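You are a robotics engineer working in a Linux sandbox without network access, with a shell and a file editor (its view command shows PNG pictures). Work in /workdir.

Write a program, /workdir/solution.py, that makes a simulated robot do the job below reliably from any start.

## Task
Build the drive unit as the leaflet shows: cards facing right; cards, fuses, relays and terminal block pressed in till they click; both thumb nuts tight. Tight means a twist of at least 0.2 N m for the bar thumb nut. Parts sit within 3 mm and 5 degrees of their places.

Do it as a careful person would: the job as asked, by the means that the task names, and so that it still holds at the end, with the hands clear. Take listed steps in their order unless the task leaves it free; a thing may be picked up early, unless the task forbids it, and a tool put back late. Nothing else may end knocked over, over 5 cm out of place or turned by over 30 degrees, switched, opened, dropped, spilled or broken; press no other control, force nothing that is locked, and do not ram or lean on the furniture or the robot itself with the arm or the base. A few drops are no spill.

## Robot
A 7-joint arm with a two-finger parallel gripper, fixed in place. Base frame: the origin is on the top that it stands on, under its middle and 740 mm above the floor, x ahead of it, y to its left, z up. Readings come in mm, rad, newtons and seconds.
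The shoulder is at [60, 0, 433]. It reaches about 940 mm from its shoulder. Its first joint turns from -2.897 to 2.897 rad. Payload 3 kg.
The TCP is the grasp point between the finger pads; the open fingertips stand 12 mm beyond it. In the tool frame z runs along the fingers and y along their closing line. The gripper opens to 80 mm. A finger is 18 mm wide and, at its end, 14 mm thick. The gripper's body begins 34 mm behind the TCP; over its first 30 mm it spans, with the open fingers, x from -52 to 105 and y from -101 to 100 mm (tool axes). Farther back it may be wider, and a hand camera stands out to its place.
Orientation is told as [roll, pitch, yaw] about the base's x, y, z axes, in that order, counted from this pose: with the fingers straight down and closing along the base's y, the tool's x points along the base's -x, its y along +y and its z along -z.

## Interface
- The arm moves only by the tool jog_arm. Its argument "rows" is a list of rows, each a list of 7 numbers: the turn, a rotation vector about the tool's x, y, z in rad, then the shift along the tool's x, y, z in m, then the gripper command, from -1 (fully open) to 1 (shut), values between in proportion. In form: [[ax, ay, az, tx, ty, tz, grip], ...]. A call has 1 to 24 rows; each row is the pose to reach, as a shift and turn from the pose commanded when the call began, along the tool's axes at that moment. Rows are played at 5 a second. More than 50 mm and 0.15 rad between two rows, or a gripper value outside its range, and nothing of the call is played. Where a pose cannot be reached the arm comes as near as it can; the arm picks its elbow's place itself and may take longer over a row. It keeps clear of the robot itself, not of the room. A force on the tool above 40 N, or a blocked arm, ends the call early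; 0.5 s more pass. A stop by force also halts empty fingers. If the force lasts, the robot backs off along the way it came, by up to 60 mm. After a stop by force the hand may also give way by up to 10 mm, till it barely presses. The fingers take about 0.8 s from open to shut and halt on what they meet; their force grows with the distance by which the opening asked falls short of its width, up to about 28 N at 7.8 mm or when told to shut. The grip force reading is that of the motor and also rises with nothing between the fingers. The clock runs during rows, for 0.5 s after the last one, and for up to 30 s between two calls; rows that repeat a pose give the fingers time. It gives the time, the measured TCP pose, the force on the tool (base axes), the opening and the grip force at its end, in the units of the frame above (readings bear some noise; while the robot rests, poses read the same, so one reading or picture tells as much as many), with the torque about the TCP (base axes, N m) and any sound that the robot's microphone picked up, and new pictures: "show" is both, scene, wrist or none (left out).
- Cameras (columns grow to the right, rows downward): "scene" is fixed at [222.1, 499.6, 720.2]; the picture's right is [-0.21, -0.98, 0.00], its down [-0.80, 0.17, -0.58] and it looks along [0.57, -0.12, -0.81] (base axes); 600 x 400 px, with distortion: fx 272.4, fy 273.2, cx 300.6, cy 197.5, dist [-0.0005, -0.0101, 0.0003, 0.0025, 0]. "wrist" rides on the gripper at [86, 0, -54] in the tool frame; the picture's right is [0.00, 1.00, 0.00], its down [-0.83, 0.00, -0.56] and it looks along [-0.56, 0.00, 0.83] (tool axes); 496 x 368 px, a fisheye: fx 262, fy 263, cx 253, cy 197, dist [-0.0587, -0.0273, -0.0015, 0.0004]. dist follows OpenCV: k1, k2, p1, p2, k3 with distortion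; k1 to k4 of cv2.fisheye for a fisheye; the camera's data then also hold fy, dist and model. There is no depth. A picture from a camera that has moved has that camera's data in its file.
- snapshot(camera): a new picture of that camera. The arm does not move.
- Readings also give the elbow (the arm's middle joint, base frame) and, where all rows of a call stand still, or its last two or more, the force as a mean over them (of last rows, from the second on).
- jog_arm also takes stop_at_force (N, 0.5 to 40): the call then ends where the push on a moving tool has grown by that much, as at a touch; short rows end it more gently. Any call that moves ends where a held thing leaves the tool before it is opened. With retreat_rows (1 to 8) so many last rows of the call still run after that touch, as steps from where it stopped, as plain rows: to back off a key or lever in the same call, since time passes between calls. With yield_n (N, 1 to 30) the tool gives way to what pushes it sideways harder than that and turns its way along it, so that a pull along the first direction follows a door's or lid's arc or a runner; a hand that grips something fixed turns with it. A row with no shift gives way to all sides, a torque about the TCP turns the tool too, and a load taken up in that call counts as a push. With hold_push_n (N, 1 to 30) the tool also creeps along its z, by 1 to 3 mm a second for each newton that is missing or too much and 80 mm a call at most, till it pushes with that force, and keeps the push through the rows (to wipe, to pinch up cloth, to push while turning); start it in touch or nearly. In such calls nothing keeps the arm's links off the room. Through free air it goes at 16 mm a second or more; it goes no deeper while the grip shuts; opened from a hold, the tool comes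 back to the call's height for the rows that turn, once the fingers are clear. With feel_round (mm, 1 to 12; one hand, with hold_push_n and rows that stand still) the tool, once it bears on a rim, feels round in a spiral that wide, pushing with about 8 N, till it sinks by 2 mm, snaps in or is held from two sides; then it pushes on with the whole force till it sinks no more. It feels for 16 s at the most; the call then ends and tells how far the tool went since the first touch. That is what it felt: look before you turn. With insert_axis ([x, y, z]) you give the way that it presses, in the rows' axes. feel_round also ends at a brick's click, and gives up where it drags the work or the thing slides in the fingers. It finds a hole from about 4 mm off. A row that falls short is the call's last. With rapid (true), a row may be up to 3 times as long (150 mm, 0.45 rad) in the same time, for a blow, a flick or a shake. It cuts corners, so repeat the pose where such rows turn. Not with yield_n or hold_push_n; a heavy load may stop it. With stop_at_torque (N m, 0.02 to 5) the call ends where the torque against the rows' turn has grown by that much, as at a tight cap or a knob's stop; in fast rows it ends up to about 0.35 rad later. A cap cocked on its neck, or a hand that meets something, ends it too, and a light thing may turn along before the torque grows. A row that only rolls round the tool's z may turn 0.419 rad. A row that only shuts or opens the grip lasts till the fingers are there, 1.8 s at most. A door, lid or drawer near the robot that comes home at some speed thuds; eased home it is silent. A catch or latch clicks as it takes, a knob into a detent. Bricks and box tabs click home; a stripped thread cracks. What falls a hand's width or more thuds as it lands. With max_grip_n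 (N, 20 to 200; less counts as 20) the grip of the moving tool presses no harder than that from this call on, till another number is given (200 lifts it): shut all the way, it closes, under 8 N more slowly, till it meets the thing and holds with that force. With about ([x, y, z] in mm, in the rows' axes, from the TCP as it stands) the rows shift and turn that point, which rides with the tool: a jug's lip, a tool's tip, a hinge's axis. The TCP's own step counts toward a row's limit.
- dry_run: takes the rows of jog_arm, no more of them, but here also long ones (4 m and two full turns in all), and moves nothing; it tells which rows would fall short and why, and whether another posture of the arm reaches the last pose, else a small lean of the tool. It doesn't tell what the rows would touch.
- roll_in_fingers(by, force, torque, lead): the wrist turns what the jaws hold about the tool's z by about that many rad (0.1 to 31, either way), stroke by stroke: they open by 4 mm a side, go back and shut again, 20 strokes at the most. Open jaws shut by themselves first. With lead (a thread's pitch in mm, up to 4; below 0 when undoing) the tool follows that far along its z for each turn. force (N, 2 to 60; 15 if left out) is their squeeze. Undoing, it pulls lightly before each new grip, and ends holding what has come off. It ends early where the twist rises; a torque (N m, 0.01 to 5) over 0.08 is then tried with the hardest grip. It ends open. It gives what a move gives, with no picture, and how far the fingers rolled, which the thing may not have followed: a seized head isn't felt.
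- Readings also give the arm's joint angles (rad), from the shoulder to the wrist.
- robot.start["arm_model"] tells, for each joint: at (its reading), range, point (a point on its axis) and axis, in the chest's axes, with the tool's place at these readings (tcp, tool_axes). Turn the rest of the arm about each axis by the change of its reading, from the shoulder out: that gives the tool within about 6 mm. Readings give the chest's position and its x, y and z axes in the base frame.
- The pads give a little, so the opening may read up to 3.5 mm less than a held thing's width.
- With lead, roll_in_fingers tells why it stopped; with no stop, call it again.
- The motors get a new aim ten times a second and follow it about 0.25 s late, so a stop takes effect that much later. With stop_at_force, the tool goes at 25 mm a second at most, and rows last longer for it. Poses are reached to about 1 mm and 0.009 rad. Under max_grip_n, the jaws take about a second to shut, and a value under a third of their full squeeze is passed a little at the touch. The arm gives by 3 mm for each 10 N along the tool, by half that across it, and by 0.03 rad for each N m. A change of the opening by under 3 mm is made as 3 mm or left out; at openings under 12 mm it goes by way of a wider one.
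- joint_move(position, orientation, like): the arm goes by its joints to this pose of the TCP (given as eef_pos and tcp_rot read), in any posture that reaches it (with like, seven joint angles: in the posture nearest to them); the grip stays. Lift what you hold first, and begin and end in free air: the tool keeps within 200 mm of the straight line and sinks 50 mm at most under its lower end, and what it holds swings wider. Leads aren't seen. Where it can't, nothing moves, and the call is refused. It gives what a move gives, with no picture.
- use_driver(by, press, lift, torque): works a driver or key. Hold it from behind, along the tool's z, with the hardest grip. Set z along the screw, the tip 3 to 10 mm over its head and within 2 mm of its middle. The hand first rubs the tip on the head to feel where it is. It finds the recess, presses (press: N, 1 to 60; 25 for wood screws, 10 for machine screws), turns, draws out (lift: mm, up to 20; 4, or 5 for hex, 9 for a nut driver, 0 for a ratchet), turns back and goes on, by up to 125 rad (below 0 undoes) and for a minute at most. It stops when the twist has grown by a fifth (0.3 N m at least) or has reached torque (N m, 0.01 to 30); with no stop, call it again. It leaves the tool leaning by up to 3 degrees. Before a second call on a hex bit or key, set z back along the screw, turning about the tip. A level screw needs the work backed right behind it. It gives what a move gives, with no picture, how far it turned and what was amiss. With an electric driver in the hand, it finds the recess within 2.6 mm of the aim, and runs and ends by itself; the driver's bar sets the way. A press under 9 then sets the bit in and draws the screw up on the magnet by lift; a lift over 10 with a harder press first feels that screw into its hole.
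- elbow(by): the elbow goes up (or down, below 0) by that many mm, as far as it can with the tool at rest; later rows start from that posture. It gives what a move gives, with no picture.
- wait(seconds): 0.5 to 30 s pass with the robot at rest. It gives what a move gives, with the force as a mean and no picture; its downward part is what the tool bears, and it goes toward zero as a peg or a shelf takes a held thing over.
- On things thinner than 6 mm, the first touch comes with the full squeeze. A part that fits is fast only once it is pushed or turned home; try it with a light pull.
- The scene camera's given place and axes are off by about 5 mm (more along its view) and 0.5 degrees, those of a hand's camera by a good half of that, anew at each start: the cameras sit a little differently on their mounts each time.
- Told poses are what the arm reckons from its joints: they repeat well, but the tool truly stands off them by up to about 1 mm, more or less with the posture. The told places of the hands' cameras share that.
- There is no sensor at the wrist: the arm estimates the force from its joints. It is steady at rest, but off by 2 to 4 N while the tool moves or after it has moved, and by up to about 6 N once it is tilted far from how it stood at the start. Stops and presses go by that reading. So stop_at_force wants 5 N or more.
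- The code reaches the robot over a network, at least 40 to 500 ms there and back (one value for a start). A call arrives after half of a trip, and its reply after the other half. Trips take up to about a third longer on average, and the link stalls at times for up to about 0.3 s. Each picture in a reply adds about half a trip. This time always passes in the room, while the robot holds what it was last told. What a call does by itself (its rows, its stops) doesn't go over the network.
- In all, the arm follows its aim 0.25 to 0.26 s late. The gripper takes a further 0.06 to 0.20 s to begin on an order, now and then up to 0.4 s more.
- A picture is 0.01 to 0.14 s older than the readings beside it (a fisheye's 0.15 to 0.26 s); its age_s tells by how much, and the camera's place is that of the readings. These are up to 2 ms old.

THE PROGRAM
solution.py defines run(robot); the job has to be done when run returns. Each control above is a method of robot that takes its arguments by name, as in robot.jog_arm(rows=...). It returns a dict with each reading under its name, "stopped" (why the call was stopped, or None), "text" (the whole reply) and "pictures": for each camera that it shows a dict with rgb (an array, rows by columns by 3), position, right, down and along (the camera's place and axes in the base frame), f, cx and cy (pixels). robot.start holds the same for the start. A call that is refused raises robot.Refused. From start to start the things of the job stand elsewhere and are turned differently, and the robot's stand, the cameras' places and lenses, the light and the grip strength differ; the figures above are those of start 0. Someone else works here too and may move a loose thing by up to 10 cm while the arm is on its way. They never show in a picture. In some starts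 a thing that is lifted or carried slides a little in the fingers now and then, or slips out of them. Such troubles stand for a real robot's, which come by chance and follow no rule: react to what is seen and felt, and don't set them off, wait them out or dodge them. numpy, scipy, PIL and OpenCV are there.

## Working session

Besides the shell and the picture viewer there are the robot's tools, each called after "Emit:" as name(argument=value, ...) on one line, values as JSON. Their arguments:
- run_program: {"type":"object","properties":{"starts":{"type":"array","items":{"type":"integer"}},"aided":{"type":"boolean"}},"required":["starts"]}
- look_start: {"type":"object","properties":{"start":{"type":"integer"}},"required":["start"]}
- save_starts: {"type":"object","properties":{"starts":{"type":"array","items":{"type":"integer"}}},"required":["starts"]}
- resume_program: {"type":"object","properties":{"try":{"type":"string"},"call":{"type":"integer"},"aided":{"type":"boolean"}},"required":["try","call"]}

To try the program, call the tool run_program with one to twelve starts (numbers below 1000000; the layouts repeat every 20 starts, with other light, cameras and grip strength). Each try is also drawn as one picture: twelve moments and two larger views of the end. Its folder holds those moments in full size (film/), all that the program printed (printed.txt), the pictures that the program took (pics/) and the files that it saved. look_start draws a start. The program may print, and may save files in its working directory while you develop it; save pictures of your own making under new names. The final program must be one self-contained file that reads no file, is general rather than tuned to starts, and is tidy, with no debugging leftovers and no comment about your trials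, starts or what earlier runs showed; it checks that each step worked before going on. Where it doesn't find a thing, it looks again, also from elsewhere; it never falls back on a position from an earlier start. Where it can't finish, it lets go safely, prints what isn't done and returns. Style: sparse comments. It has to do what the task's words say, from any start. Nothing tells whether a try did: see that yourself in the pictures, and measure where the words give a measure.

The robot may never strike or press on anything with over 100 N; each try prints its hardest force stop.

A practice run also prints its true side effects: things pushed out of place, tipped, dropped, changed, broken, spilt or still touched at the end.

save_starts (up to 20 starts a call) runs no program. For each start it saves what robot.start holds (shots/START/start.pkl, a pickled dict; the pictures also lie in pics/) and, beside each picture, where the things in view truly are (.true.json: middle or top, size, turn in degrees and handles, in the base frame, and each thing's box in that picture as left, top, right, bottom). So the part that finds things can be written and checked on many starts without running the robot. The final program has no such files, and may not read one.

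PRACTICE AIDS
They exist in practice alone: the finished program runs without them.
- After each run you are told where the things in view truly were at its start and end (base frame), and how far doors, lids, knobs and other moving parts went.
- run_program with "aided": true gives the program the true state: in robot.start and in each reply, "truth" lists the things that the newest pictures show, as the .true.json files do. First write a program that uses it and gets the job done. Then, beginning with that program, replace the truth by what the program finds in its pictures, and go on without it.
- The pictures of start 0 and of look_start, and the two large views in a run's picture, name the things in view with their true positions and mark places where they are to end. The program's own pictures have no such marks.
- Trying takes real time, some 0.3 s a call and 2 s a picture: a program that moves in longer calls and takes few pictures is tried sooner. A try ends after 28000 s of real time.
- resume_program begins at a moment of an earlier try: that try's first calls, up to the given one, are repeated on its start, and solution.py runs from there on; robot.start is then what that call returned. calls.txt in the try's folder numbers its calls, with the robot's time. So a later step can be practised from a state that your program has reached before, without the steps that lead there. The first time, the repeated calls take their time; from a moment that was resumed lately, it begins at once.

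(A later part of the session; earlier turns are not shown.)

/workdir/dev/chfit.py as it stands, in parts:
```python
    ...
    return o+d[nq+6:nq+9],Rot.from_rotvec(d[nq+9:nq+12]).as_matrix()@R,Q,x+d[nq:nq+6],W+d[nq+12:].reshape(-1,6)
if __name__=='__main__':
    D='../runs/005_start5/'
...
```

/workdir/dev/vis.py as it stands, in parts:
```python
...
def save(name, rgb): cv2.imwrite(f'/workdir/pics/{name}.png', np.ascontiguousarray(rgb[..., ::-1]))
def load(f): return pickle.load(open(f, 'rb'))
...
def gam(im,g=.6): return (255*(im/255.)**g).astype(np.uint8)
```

View /workdir/pics/a.png

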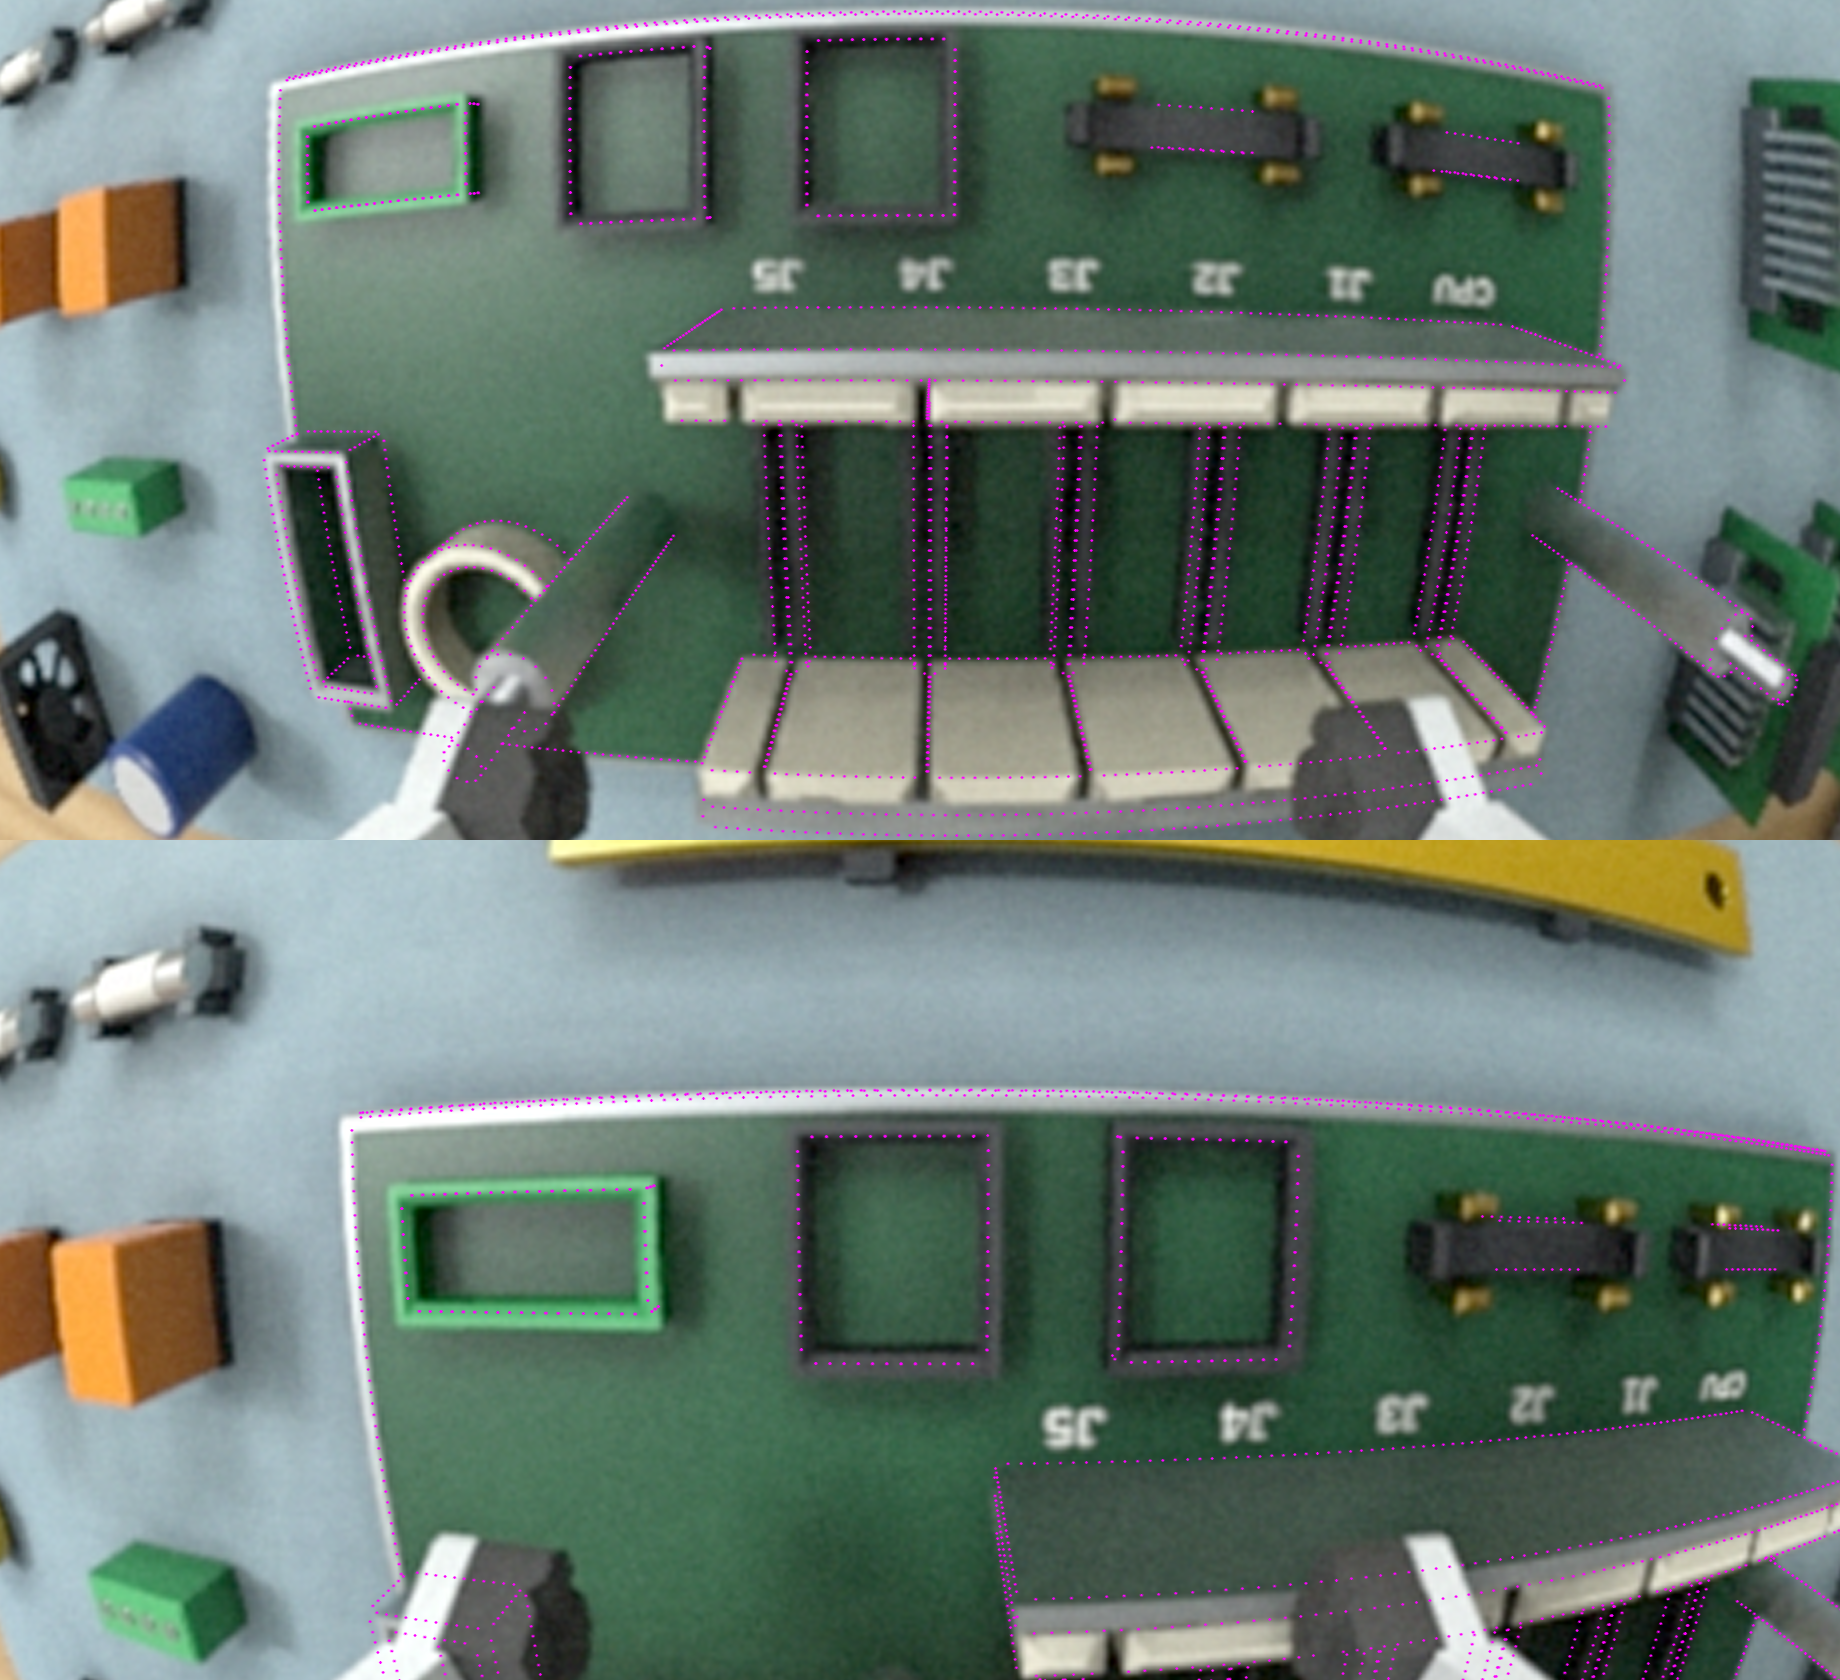

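```bash
cd /workdir/dev; cat > core.py <<'EOF'
import functools

import cv2
import numpy as np
from scipy import sparse
from scipy.sparse.linalg import splu
from scipy.spatial.transform import Rotation


# ---------------------------------------------------------------- geometry (mm, rad)

def frame(p=(0, 0, 0), turn=(0, 0, 0)):
    T = np.eye(4)
    T[:3, :3] = Rotation.from_rotvec(turn).as_matrix()
    T[:3, 3] = p
    return T


def at(x=0, y=0, z=0, yaw=0):
    return frame((x, y, z), (0, 0, yaw))


def moved(twist):
    return frame(twist[:3], twist[3:])


def twist_of(T):
    return np.r_[T[:3, 3], Rotation.from_matrix(T[:3, :3]).as_rotvec()]


def apply(T, P):
    return np.asarray(P) @ T[:3, :3].T + T[:3, 3]


inv = np.linalg.inv


class Solid:
    """A box, or a cylinder along `axis`, with holes through it."""

    def __init__(self, x, y, z, axis=None, holes=(), paint=None):
        self.lo, self.hi = np.array([x, y, z], np.float32).T
        self.axis, self.holes, self.paint = axis, holes, paint
        ticks = [np.linspace(a, b, 2 + int((b - a) / 25)) for a, b in zip(self.lo, self.hi)]
        self.hull = np.stack(np.meshgrid(*ticks), -1).reshape(-1, 3)

    def crossing(self, eye, ray):
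        """Distances at which rays enter and leave, and the faces there."""
        spans = []
        for k in range(3) if self.axis is None else [self.axis]:
            a, b = (self.lo[k] - eye[k]) / ray[k], (self.hi[k] - eye[k]) / ray[k]
            spans.append((np.minimum(a, b), np.maximum(a, b)))
        if self.axis is not None:
            i, j = (k for k in range(3) if k != self.axis)
            off, radius = eye - (self.lo + self.hi) / 2, (self.hi[i] - self.lo[i]) / 2
            a, b = ray[i] ** 2 + ray[j] ** 2, off[i] * ray[i] + off[j] * ray[j]
            root = b * b - a * (off[i] ** 2 + off[j] ** 2 - radius ** 2)
            root = np.sign(root) * np.sqrt(abs(root))
            spans.append(((-b - root) / a, (root - b) / a))
        enter = functools.reduce(np.maximum, (s[0] for s in spans))
        leave = functools.reduce(np.minimum, (s[1] for s in spans))
        face_in = sum((s[0] == enter) * np.int16(k) for k, s in enumerate(spans) if k)
        face_out = sum((s[1] == leave) * np.int16(k) for k, s in enumerate(spans) if k)
        return enter, leave, face_in, face_out

    def hit(self, eye, ray):
        enter, leave, face, _ = self.crossing(eye, ray)
        for hole in self.holes:
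            start, end, _, wall = hole.crossing(eye, ray)
            inside = (start <= enter + .01) & (enter < end)
            enter, face = np.where(inside, end + .01, enter), np.where(inside, wall + 3, face)
        return np.where((enter < leave) & (enter > 0), enter, np.inf), face


def span(middle, size):
    return middle - size / 2, middle + size / 2


def block(x, y, sx, sy, z, **more):
    return Solid(span(x, sx), span(y, sy), z, **more)


def disc(x, y, diameter, z, **more):
    return block(x, y, diameter, diameter, z, axis=2, **more)


def pocket(x, y, sx, sy, wall, z, **more):
    return block(x, y, sx + 2 * wall, sy + 2 * wall, z, holes=[block(x, y, sx, sy, z)], **more)


# ---------------------------------------------------------------- cameras

class Lens:
    def __init__(self, picture):
        self.f = np.array([picture['f'], picture.get('fy', picture['f'])])
        self.c = np.array([picture['cx'], picture['cy']])
        self.k = np.r_[picture.get('dist', ()), np.zeros(5)]
        self.fisheye = picture.get('model') == 'fisheye'
        self.shape = picture['rgb'].shape[:2]

    def bend(self, angle):
        s, k = angle * angle, self.k
        return 1 + s * (k[0] + s * (k[1] + s * (k[2] + s * k[3])))

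    def project(self, P):
        xy, z, k = P[..., :2], P[..., 2:], self.k
        r = np.linalg.norm(xy, axis=-1, keepdims=True) + 1e-9
        if self.fisheye:
            angle = np.arctan2(r, z)
            flat = xy / r * angle * self.bend(np.minimum(angle, 1.3))
        else:
            xy = xy / np.maximum(z, r / 2.5)
            s = (xy * xy).sum(-1, keepdims=True)
            flat = xy * (1 + s * (k[0] + s * (k[1] + s * k[4])) + 2 * xy @ k[[3, 2], None]) + s * k[[3, 2]]
        return flat * self.f + self.c

    def rays(self, uv):
        flat = (uv - self.c) / self.f
        r = np.linalg.norm(flat, axis=-1, keepdims=True) + 1e-9
        angle = r
        for _ in range(12):
            angle = r / self.bend(np.minimum(angle, 1.3))
        return np.concatenate([flat / r * np.sin(angle), np.cos(angle)], -1)

    @functools.lru_cache(None)
    def grid(self, scale):
        """Four rays for each pixel of the picture shrunk by `scale`, on a turned grid."""
        v, u = np.mgrid[:self.shape[0] // scale * 2, :self.shape[1] // scale * 2]
        uv = np.stack([u + v % 2 / 2 - .25, v - u % 2 / 2 + .25], -1)
        rays = self.rays((uv + .5) * scale / 2 - .5)
        return np.ascontiguousarray(np.moveaxis(rays, -1, 0), np.float32)


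def render(lens, bodies, scale, window):
    """Range and face number along each ray; bodies are (solids, pose in the camera's frame)."""
    rays = lens.grid(scale)[:, window[1] * 2:window[3] * 2, window[0] * 2:window[2] * 2]
    depth = np.full(rays.shape[1:], 1e4, np.float32)
    label = np.zeros(rays.shape[1:], np.int32)
    number = 0
    for solids, pose in bodies:
        eye, back = inv(pose)[:3, 3].astype(np.float32), pose[:3, :3].T.astype(np.float32)
        for solid in solids:
            number += 1
            uv = (lens.project(apply(pose, solid.hull)) / scale - window[:2]) * 2
            u0, v0 = np.maximum(uv.min(0) - 6, 0).astype(int)
            u1, v1 = np.minimum(uv.max(0) + 8, depth.shape[::-1]).astype(int)
            if u1 <= u0 or v1 <= v0:
                continue
            part = np.s_[v0:v1, u0:u1]
            with np.errstate(all='ignore'):
                far, face = solid.hit(eye, np.tensordot(back, rays[:, v0:v1, u0:u1], 1))
            nearer = far < depth[part]
            np.copyto(depth[part], far, where=nearer)
            np.copyto(label[part], face + 8 * number, where=nearer)
    return depth, label, rays


def compare(lens, rgb, bodies, motion, scale=1, window=None, blur=1.):
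    """Normal equations of a step that makes the bodies' faces explain the picture better.

    Each face takes whatever smooth colour fits best, so only the outlines count.
    motion(points, solid numbers) tells how points move with each unknown.
    """
    height, width = (n // scale for n in lens.shape)
    window = np.clip((0, 0, *lens.shape[::-1]) if window is None else window, 0, lens.shape[::-1] * 2)
    window = (window // scale).astype(int)
    image = cv2.GaussianBlur(rgb.astype(np.float32), (0, 0), .55 * scale)
    image = cv2.resize(image[:height * scale, :width * scale], (width, height), interpolation=cv2.INTER_AREA)
    image = image[window[1]:window[3], window[0]:window[2]]
    depth, label, rays = render(lens, bodies, scale, window)
    shape = image.shape[:2]

    paints = [None] + [solid.paint for solids, _ in bodies for solid in solids]
    masked = np.array([paint == 'mask' for paint in paints])[label // 8]
    masked |= rays[2] < np.cos(1.02)
    masked = cv2.dilate(masked.astype(np.uint8), np.ones((9, 9), np.uint8), borderValue=1) > 0

    edges = []
    for axis in (0, 1):
        v, u = np.nonzero(np.diff(label, axis=1 - axis))
        first, second = (v, u), (v + axis, u + 1 - axis)
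        gap = depth[first] - depth[second]
        front = np.where(abs(gap) < 1.5 * scale, label[first] > label[second], gap < 0)
        v, u = np.where(front, first, second)
        edges.append(np.c_[(first[1] + second[1]) / 4 - .25, (first[0] + second[0]) / 4 - .25,
                           np.full(len(v), axis), label[first], label[second], label[v, u] // 8 - 1,
                           (rays[:, v, u] * depth[v, u]).T][~masked[v, u]])
    edges = np.vstack(edges)
    flow = motion(edges[:, 6:], edges[:, 5].astype(int))
    live = flow.any((1, 2))
    edges, flow = edges[live], flow[live]
    unknowns = flow.shape[2]
    if len(edges) < 12:
        return np.zeros((unknowns, unknowns)), np.zeros(unknowns)
    points, along = edges[:, 6:], edges[:, 2].astype(int)
    here = lens.project(points)
    slope = np.stack([(lens.project(points + e * .01) - here)[np.arange(len(here)), along] for e in np.eye(3)], 1)
    flow = np.einsum('ni,nik->nk', slope / .01 / scale, flow)

    near = np.zeros(shape, np.uint8)
    near[np.rint(edges[:, 1]).astype(int), np.rint(edges[:, 0]).astype(int)] = 1
    near = cv2.dilate(near, cv2.getStructuringElement(cv2.MORPH_ELLIPSE, (7, 7)))
    v, u = np.nonzero(near & ~masked[::2, ::2])
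    count = len(v)
    row = np.full(shape, -1)
    row[v, u] = np.arange(count)

    taps = np.arange(-4, 6)
    bell = np.exp(-.5 * ((taps - .5) / 2 / blur) ** 2)
    bell = np.outer(bell, bell).ravel() / bell.sum() ** 2
    faces, dense = np.unique(label, return_inverse=True)
    dense = np.pad(dense.reshape(label.shape), 5, 'edge').astype(np.int32)
    offsets = (taps[:, None] * dense.shape[1] + taps).ravel()
    seen = dense.ravel()[((2 * v + 5) * dense.shape[1] + 2 * u + 5)[:, None] + offsets]
    cover = sparse.csr_matrix((np.tile(bell, count), seen.ravel(), np.arange(count + 1) * len(bell)))
    cover = (cover @ sparse.identity(cover.shape[1], format='csr')).tocoo()

    def basis(face, u, v):
        """Columns and weights of a face's colour: a constant plus a coarse bilinear field."""
        u, v = np.maximum(u, 0) / 14, np.maximum(v, 0) / 14
        keys, weights = [face * 4096 + 4095], [np.ones(len(face))]
        for i, j in ((0, 0), (0, 1), (1, 0), (1, 1)):
            keys.append(face * 4096 + (u.astype(int) + i) * 64 + v.astype(int) + j)
            weights.append(abs(1 - i - u % 1) * abs(1 - j - v % 1))
        return np.array(keys), np.array(weights)

    keys, weights = basis(cover.col.astype(int), u[cover.row], v[cover.row])
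    columns, column = np.unique(keys, return_inverse=True)
    A = sparse.csr_matrix(((weights * cover.data).ravel(), (np.tile(cover.row, 5), column.ravel())))
    ridge = sparse.diags(np.where(columns % 4096 == 4095, .01, .3))
    colours = image[v, u].astype(float)
    colours -= colours.mean(0)
    trust = np.ones(count)
    for _ in range(2):
        At = A.T.multiply(trust).tocsr()
        solver = splu((At @ A + ridge).tocsc(), 'MMD_AT_PLUS_A', 0, options={'SymmetricMode': True})
        paint = solver.solve(At @ colours)
        misfit = colours - A @ paint
        local = np.zeros(shape, np.float32)
        local[v, u] = (misfit ** 2).mean(1)
        local = (cv2.blur(local, (5, 5)) / (cv2.blur((row >= 0).astype(np.float32), (5, 5)) + 1e-6))[v, u]
        usual = np.median(local) + 4
        used, trust = trust, 2 * usual / (usual + local)

    def colour_of(side):
        keys, weights = basis(np.searchsorted(faces, side), edges[:, 0], edges[:, 1])
        found = np.minimum(np.searchsorted(columns, keys), len(columns) - 1)
        return np.einsum('kn,knc->nc', weights * (columns[found] == keys), paint[found])

    contrast = np.clip(colour_of(edges[:, 3]) - colour_of(edges[:, 4]), -255, 255)
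    du, dv = (a.ravel() for a in np.mgrid[-2:3, -2:3])
    pu, pv = np.rint(edges[:, :1]).astype(int) + du, np.rint(edges[:, 1:2]).astype(int) + dv
    rows = np.pad(row, 3, constant_values=-1)[pv + 3, pu + 3]
    weight = np.exp(-((pu - edges[:, :1]) ** 2 + (pv - edges[:, 1:2]) ** 2) / 2 / blur ** 2) / (4 * np.pi * blur ** 2)
    spread = sparse.csc_matrix(((weight * (rows >= 0)).ravel(), np.maximum(rows, 0).ravel(),
                                np.arange(len(edges) + 1) * 25), (count, len(edges)))
    H, g = 0, 0
    for channel in range(3):
        J = spread @ (flow * contrast[:, channel, None])
        J -= A @ solver.solve(At @ J)
        H = H + J.T @ (J * used[:, None])
        g = g + J.T @ (misfit[:, channel] * used)
    compare.last = (u + window[0], v + window[1], misfit, usual, edges[:, :2] + window[:2])
    return H / usual / 60, g / usual / 60


def rigid(pose, points):
    """How points (camera frame) of a body move with the twist of the body in its own frame."""
    R = pose[:3, :3]
    arm = points - pose[:3, 3]
    return np.concatenate([np.broadcast_to(R, (len(points), 3, 3)),
                           np.stack([np.cross(R[:, k], arm) for k in range(3)], 2)], 2)
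EOF
cat > mfit.py <<'EOF'
from core import *
from vis import load, save, gam
import pickle, time
def campose(pic):
    T=np.eye(4); A=np.stack([pic['right'],pic['down'],pic['along']],1); u,_,vt=np.linalg.svd(A); T[:3,:3]=u@vt; T[:3,3]=pic['position']; return T
R0=np.diag([-1.,1,-1])
def toolpose(r):
    T=np.eye(4); T[:3,:3]=Rotation.from_euler('xyz',r['tcp_rot']).as_matrix()@R0; T[:3,3]=r['eef_pos']; return T
def hand(w):
    h=w/2
    return [Solid((-11,11),sorted((s*(h-3),s*(h+16))),(-12,14),paint='mask') for s in (-1,1)]+[Solid((-13,13),sorted((s*(h+1),s*(h+29))),(-40,-8),paint='mask') for s in (-1,1)]+[Solid((-30,24),(-104,104),(-60,-33),paint='mask')]
def adj(T):
    R,p=T[:3,:3],T[:3,3]; px=np.cross(np.eye(3),p); A=np.zeros((6,6)); A[:3,:3]=R; A[3:,3:]=R; A[:3,3:]=px@R; return A
def dims_motion(model,Q,free,pose):
    m0=model(Q); ms=[model(dict(Q,**{f:Q[f]+.1})) for f in free]
    def f(points,idx):
        P=apply(inv(pose),points); out=np.zeros((len(P),3,len(free)))
        for i in np.unique(idx):
            if i>=len(m0): continue
            k=np.where(idx==i)[0]; s=m0[i]; cands=[s]+list(s.holes)
            def dist(c):
                mid=(c.lo+c.hi)/2; h=(c.hi-c.lo)/2; d=P[k]-mid
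                if c.axis is None: return abs((abs(d)-h)[:,:2].max(1))
                ax=[a for a in range(3) if a!=c.axis]; return abs(np.linalg.norm(d[:,ax],axis=1)-h[ax[0]])
            which=np.argmin([dist(c) for c in cands],0)
            for j,c in enumerate(cands):
                kk=k[which==j]; fr=(P[kk]-c.lo)/(c.hi-c.lo)
                for a,m in enumerate(ms):
                    c2=([m[i]]+list(m[i].holes))[j]; dl,dh=(c2.lo-c.lo)/.1,(c2.hi-c.hi)/.1
                    if abs(dl).max()>1e-3 or abs(dh).max()>1e-3: out[kk,:,a]=(dl+fr*(dh-dl))@pose[:3,:3].T
        return out
    return m0,f
class Fit:
    def __init__(s,files,K,model,Q):
        s.d=[load(f) for f in files]; s.lens=Lens(s.d[0]['pic']); s.K=K; s.model=model; s.Q=Q; s.X=np.zeros(6); s.W=np.zeros((len(files),6)); s.extra=[]
    def cam(s,j): return campose(s.d[j]['pic'])@moved(s.X)@moved(s.W[j])
    def bodies(s,j,m):
        c=s.cam(j); d=s.d[j]
        return [(m+s.extra,inv(c)@s.K),(hand(d['r']['grip_width']),inv(campose(d['pic'])@moved(s.X))@toolpose(d['r']))]
    def step(s,free,scale,pv=(.5,.0015),views=None,fixcam=False,gain=1.,pq=1.):
        nq=len(free); nv=len(s.d); N=nq+12+6*nv; H=np.zeros((N,N)); g=np.zeros(N); us=[]
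        for j in views or range(nv):
            pose=inv(s.cam(j))@s.K; m,f=dims_motion(s.model,s.Q,free,pose)
            def motion(P,idx):
                return np.concatenate([f(P,idx) if nq else np.zeros((len(P),3,0)),rigid(pose,P)],2)*(idx<len(m))[:,None,None]*(idx>=getattr(s,'skip',0))[:,None,None]
            h,b=compare(s.lens,s.d[j]['pic']['rgb'],s.bodies(j,m),motion,scale); us.append(compare.last[3])
            M=np.zeros((nq+6,N)); M[:nq,:nq]=np.eye(nq)
            if not fixcam:
                M[nq:,nq:nq+6]=np.eye(6); C=-adj(inv(pose)); M[nq:,nq+6:nq+12]=C; M[nq:,nq+12+6*j:nq+18+6*j]=C
            H+=M.T@h@M; g+=M.T@b
        pr=np.r_[np.full(nq,pq),[5,5,5,.01,.01,.02],[4]*3,[.008]*3,np.tile([pv[0]]*3+[pv[1]]*3,nv)]; cur=np.r_[np.zeros(nq+6),s.X,s.W.ravel()]*(not fixcam)
        H+=np.diag(pr**-2.); g-=cur/pr**2; d=np.linalg.solve(H,g)*gain; s.sd=np.sqrt(np.diag(inv(H)))
        s.Q=dict(s.Q,**{f:s.Q[f]+np.clip(d[a],-1,1) for a,f in enumerate(free)}); s.K=s.K@moved(d[nq:nq+6]); s.X=s.X+d[nq+6:nq+12]; s.W=s.W+d[nq+12:].reshape(-1,6)
        print(scale,'usual',np.mean(us).round(1),'dq',abs(d[:nq]).max().round(2) if nq else 0,twist_of(s.K).round(4),s.X.round(4),flush=True)
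    def show(s,j,z=4,box=(0,0,496,368),plain=False):
        return show(s.lens,s.d[j]['pic']['rgb'],s.bodies(j,s.model(s.Q)),z,box,plain)
def show(lens,rgb,bodies,z=4,box=(0,0,496,368),plain=False):
    box=np.array(box); dep,lab,_=render(lens,bodies,1,box)
    im=cv2.resize(gam(rgb[box[1]:box[3],box[0]:box[2]],.7),None,fx=z,fy=z,interpolation=cv2.INTER_CUBIC)
    if plain: return im
    for ax in (0,1):
        v,u=np.nonzero(np.diff(lab,axis=1-ax)); k=(u+v)%2==0; u,v=u[k],v[k]
        im[np.clip(((v+.5+.5*ax)*z/2).astype(int),0,im.shape[0]-1),np.clip(((u+.5+.5*(1-ax))*z/2).astype(int),0,im.shape[1]-1)]=(255,0,255)
    return im
EOF
cat > ch2.py <<'EOF'
from mfit import *
Q=dict(plz=14,pcx=145,pcy=75,pcz=16,
 wx0=-122,wx1=43,wy0=-22,wy1=62,wt=3,wz=62,gx0=-120,gx1=41,gy0=-11.5,gy1=50.5,gz=62,gb=5,sx=-109,gw=2,
 cw=8,cy0=-6,cy1=45,cz=23,ci=2.4,
 p0x=-137,p1x=59,py=19.5,pd=12,pz=93,sd=5.5,sz=111,
 r0x=12,r1x=57,ry=-55,rsx=23.5,rsy=29.5,rw=2.5,rz=23,
 tx=113,ty=-55,tsx=37.5,tsy=15.5,tw=2.5,tz=25,
 kx=95,ky=42,kdi=31.5,kdo=40,kz=31,
 fx=134,fy=32,fsx=16.5,fsy=51.5,fw=3,fz=34,
 u0x=-107,u1x=-47,uy=-56,ul=40,uw=8,uz=21,ue=3,uez=27,kl=15,kw=6,ki=5,ko=8,kt=29)
def model(q):
    g=type('o',(),q); z0=g.pcz
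    s=[block(0,-11.5,700,300,(0,8)),block(0,0,296,156,(8,g.plz)),block(0,0,2*g.pcx,2*g.pcy,(g.plz,z0))]
    s+=[Solid((g.wx0,g.wx1),y,(z0,g.wz)) for y in ((g.wy0,g.wy0+g.wt),(g.wy1-g.wt,g.wy1))]
    xs=[g.sx+28*k for k in range(6)]
    e=[g.gx0]+[x+d for x in xs for d in (-g.gw/2,g.gw/2)]+[g.gx1]
    s+=[Solid(e[2*k:2*k+2],y,(z0,g.gz)) for k in range(7) for y in ((g.gy0-g.gb,g.gy0),(g.gy1,g.gy1+g.gb))]
    s+=[Solid(sorted((x+d*g.ci/2,x+d*g.cw/2)),(g.cy0,g.cy1),(z0,g.cz)) for x in xs for d in (-1,1)]
    for x in (g.p0x,g.p1x): s+=[disc(x,g.py,g.pd,(z0,g.pz)),disc(x,g.py,g.sd,(g.pz,g.sz))]
    s+=[pocket(x,g.ry,g.rsx,g.rsy,g.rw,(z0,g.rz)) for x in (g.r0x,g.r1x)]
    s+=[pocket(g.tx,g.ty,g.tsx,g.tsy,g.tw,(z0,g.tz)),pocket(g.fx,g.fy,g.fsx,g.fsy,g.fw,(z0,g.fz))]
    s+=[disc(g.kx,g.ky,g.kdo,(z0,g.kz),holes=[disc(g.kx,g.ky,g.kdi,(z0,g.kz))])]
    for x in (g.u0x,g.u1x):
        s+=[block(x,g.uy,g.ul,g.uw,(z0,g.uz))]+[block(x+d*(g.ul+g.ue)/2,g.uy,g.ue,g.uw,(z0,g.uez)) for d in (-1,1)]
        s+=[Solid(span(x+d*g.kl,g.kw),sorted((g.uy+e*g.ki,g.uy+e*g.ko)),(z0,g.kt)) for d in (-1,1) for e in (-1,1)]
    return s
if __name__=='__main__':
    F=Fit([f'../runs/005_start5/v{k:02d}.pkl' for k in (0,2,3,5,6,7,8,9,10,11,13,14,15,16)],at(505,-185.5,0),model,Q); F.skip=1
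    F.X=np.array([-.3,-.2,-4,0,-.003,.001])
    for sc in (4,4,4,2,2,2): t=time.time(); F.step([],sc); print(time.time()-t)
    for sc in (2,2,2,2,1,1,1,1,1): t=time.time(); F.step(list(Q),sc); print(time.time()-t)
    print({k:round(float(v),2) for k,v in F.Q.items()}); print((F.W*[1,1,1,1e3,1e3,1e3]).round(1))
    pickle.dump((F.K,F.Q,F.X,F.W),open('ch5.pkl','wb'))
    save('a',np.vstack([F.show(k,4,(20,90,480,300)) for k in (5,10)]))
EOF
time python3 ch2.py
```

```text
4 usual 48.4 dq 0 [ 5.043585e+02 -1.850009e+02 -5.250000e-01  7.400000e-03  3.600000e-03
 -1.000000e-03] [-2.8240e-01 -2.7790e-01 -4.0523e+00  3.5000e-03 -3.5000e-03  5.2000e-03]
0.7763845920562744
4 usual 44.3 dq 0 [ 5.040963e+02 -1.851547e+02 -1.708000e-01  6.700000e-03  7.000000e-03
 -4.000000e-04] [-5.3180e-01 -2.3980e-01 -4.6537e+00  3.2000e-03 -2.6000e-03  5.1000e-03]
0.7250804901123047
4 usual 43.5 dq 0 [ 5.039506e+02 -1.852076e+02 -3.717000e-01  5.100000e-03  9.200000e-03
  1.000000e-04] [-7.6150e-01 -3.3980e-01 -4.7557e+00  3.0000e-03 -2.1000e-03  5.3000e-03]
0.7253248691558838
2 usual 39.5 dq 0 [ 5.039804e+02 -1.854652e+02 -8.864000e-01 -8.000000e-04  5.100000e-03
  1.600000e-03] [-3.1310e-01 -9.3410e-01 -4.4412e+00  1.0000e-03 -4.5000e-03  1.7000e-03]
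1.3058011531829834
2 usual 35.7 dq 0 [ 5.040708e+02 -1.855506e+02 -6.476000e-01 -1.500000e-03  4.200000e-03
  1.400000e-03] [-2.8760e-01 -9.4580e-01 -4.8674e+00  9.0000e-04 -5.0000e-03  1.5000e-03]
1.261855125427246
2 usual 35.3 dq 0 [ 5.041701e+02 -1.855886e+02 -3.679000e-01 -1.800000e-03  4.000000e-03
  1.200000e-03] [-3.8780e-01 -9.1900e-01 -5.2395e+00  7.0000e-04 -4.8000e-03  1.6000e-03]
1.3615362644195557
2 usual 34.9 dq 2.73 [ 5.039912e+02 -1.852008e+02  6.387000e-01  7.100000e-03  2.500000e-03
  1.500000e-03] [-6.5190e-01 -1.4680e-01 -7.0352e+00  2.4000e-03 -3.1000e-03  1.4000e-03]
6.370102643966675
2 usual 29.7 dq 1.87 [ 5.038458e+02 -1.850425e+02  8.280000e-01  9.800000e-03  1.700000e-03
  1.700000e-03] [-7.398e-01 -1.181e-01 -7.160e+00  1.800e-03 -2.500e-03  1.400e-03]
9.792700290679932
2 usual 26.9 dq 0.83 [ 5.039451e+02 -1.846530e+02  4.388000e-01  9.200000e-03  1.100000e-03
  1.000000e-03] [-7.2040e-01 -1.8940e-01 -6.7533e+00  1.2000e-03 -2.5000e-03  2.0000e-03]
7.571590185165405
2 usual 26.6 dq 0.89 [ 5.040795e+02 -1.843092e+02  1.231000e-01  1.010000e-02  1.000000e-03
  8.000000e-04] [-6.8320e-01 -2.8040e-01 -6.1826e+00  5.0000e-04 -2.7000e-03  2.2000e-03]
9.005972385406494
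1 usual 22.4 dq 0.87 [ 5.041908e+02 -1.842346e+02 -1.410000e-02  7.200000e-03 -8.000000e-04
  1.900000e-03] [-8.1580e-01 -4.9330e-01 -5.4959e+00 -4.0000e-04 -1.7000e-03  2.0000e-04]
11.47305703163147
1 usual 18.5 dq 0.5 [ 5.042074e+02 -1.841762e+02 -5.047000e-01  6.100000e-03 -1.700000e-03
  2.300000e-03] [-8.2210e-01 -5.9470e-01 -5.2244e+00 -6.0000e-04 -1.7000e-03 -4.0000e-04]
11.318086862564087
1 usual 17.7 dq 0.27 [ 5.042179e+02 -1.841432e+02 -6.793000e-01  5.300000e-03 -2.100000e-03
  2.400000e-03] [-8.3040e-01 -6.1450e-01 -5.1485e+00 -6.0000e-04 -1.7000e-03 -6.0000e-04]
10.871801376342773
1 usual 17.2 dq 0.16 [ 5.042240e+02 -1.841294e+02 -7.480000e-01  4.800000e-03 -2.300000e-03
  2.300000e-03] [-8.2660e-01 -6.1780e-01 -5.1281e+00 -6.0000e-04 -1.7000e-03 -6.0000e-04]
12.12080693244934
1 usual 17.0 dq 0.13 [ 5.042262e+02 -1.841272e+02 -7.535000e-01  4.400000e-03 -2.400000e-03
  2.200000e-03] [-8.292e-01 -6.248e-01 -5.152e+00 -7.000e-04 -1.700e-03 -6.000e-04]
11.734951496124268
{'plz': 15.99, 'pcx': 146.37, 'pcy': 76.14, 'pcz': 18.69, 'wx0': -118.53, 'wx1': 43.16, 'wy0': -22.6, 'wy1': 59.83, 'wt': 3.37, 'wz': 65.08, 'gx0': -117.3, 'gx1': 41.79, 'gy0': -11.65, 'gy1': 48.89, 'gz': 62.63, 'gb': 5.74, 'sx': -108.01, 'gw': 2.72, 'cw': 9.82, 'cy0': -8.89, 'cy1': 43.09, 'cz': 25.61, 'ci': 2.24, 'p0x': -134.73, 'p1x': 59.4, 'py': 18.78, 'pd': 12.23, 'pz': 93.26, 'sd': 5.21, 'sz': 111.97, 'r0x': 12.37, 'r1x': 56.98, 'ry': -56.73, 'rsx': 23.28, 'rsy': 29.77, 'rw': 2.79, 'rz': 25.98, 'tx': 112.02, 'ty': -56.68, 'tsx': 38.37, 'tsy': 15.93, 'tw': 2.82, 'tz': 28.48, 'kx': 93.95, 'ky': 40.71, 'kdi': 31.69, 'kdo': 39.78, 'kz': 32.8, 'fx': 132.42, 'fy': 30.53, 'fsx': 18.02, 'fsy': 53.16, 'fw': 2.56, 'fz': 35.26, 'u0x': -106.25, 'u1x': -45.24, 'uy': -56.73, 'ul': 40.65, 'uw': 8.07, 'uz':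 23.27, 'ue': 2.67, 'uez': 29.4, 'kl': 15.24, 'kw': 5.96, 'ki': 5.55, 'ko': 8.5, 'kt': 30.01}
[[-1.6  0.1  0.4 -1.3  0.5  0.6]
 [ 1.4 -0.4  0.  -2.6 -1.3  0.3]
 [-0.5 -1.7 -0.3  0.5  2.8  0.3]
 [ 0.   1.8  0.2  1.3  1.4  0.1]
 [ 2.3 -0.2 -0.3 -0.4 -2.4 -0.1]
 [ 0.1  0.2 -0.5 -0.   0.8 -0.6]
 [-1.1  0.7 -0.2  0.8  1.6 -0.5]
 [-1.2 -0.2  0.4 -0.5 -0.3 -1.5]
 [ 0.1 -0.1  0.6  1.3 -0.5  0.1]
 [ 1.8 -0.8  0.1  0.3 -2.   0.6]
 [-0.6 -0.5  0.2  1.9 -0.8  0.1]
 [-1.5  0.7  0.7  0.3  1.1  1.5]
 [-0.2 -0.5 -0.8 -0.4  0.2  0.1]
 [ 1.   0.9 -0.7 -1.1 -1.2 -1.2]]
real	1m37.195s
user	2m9.770s
sys	0m3.798s
```

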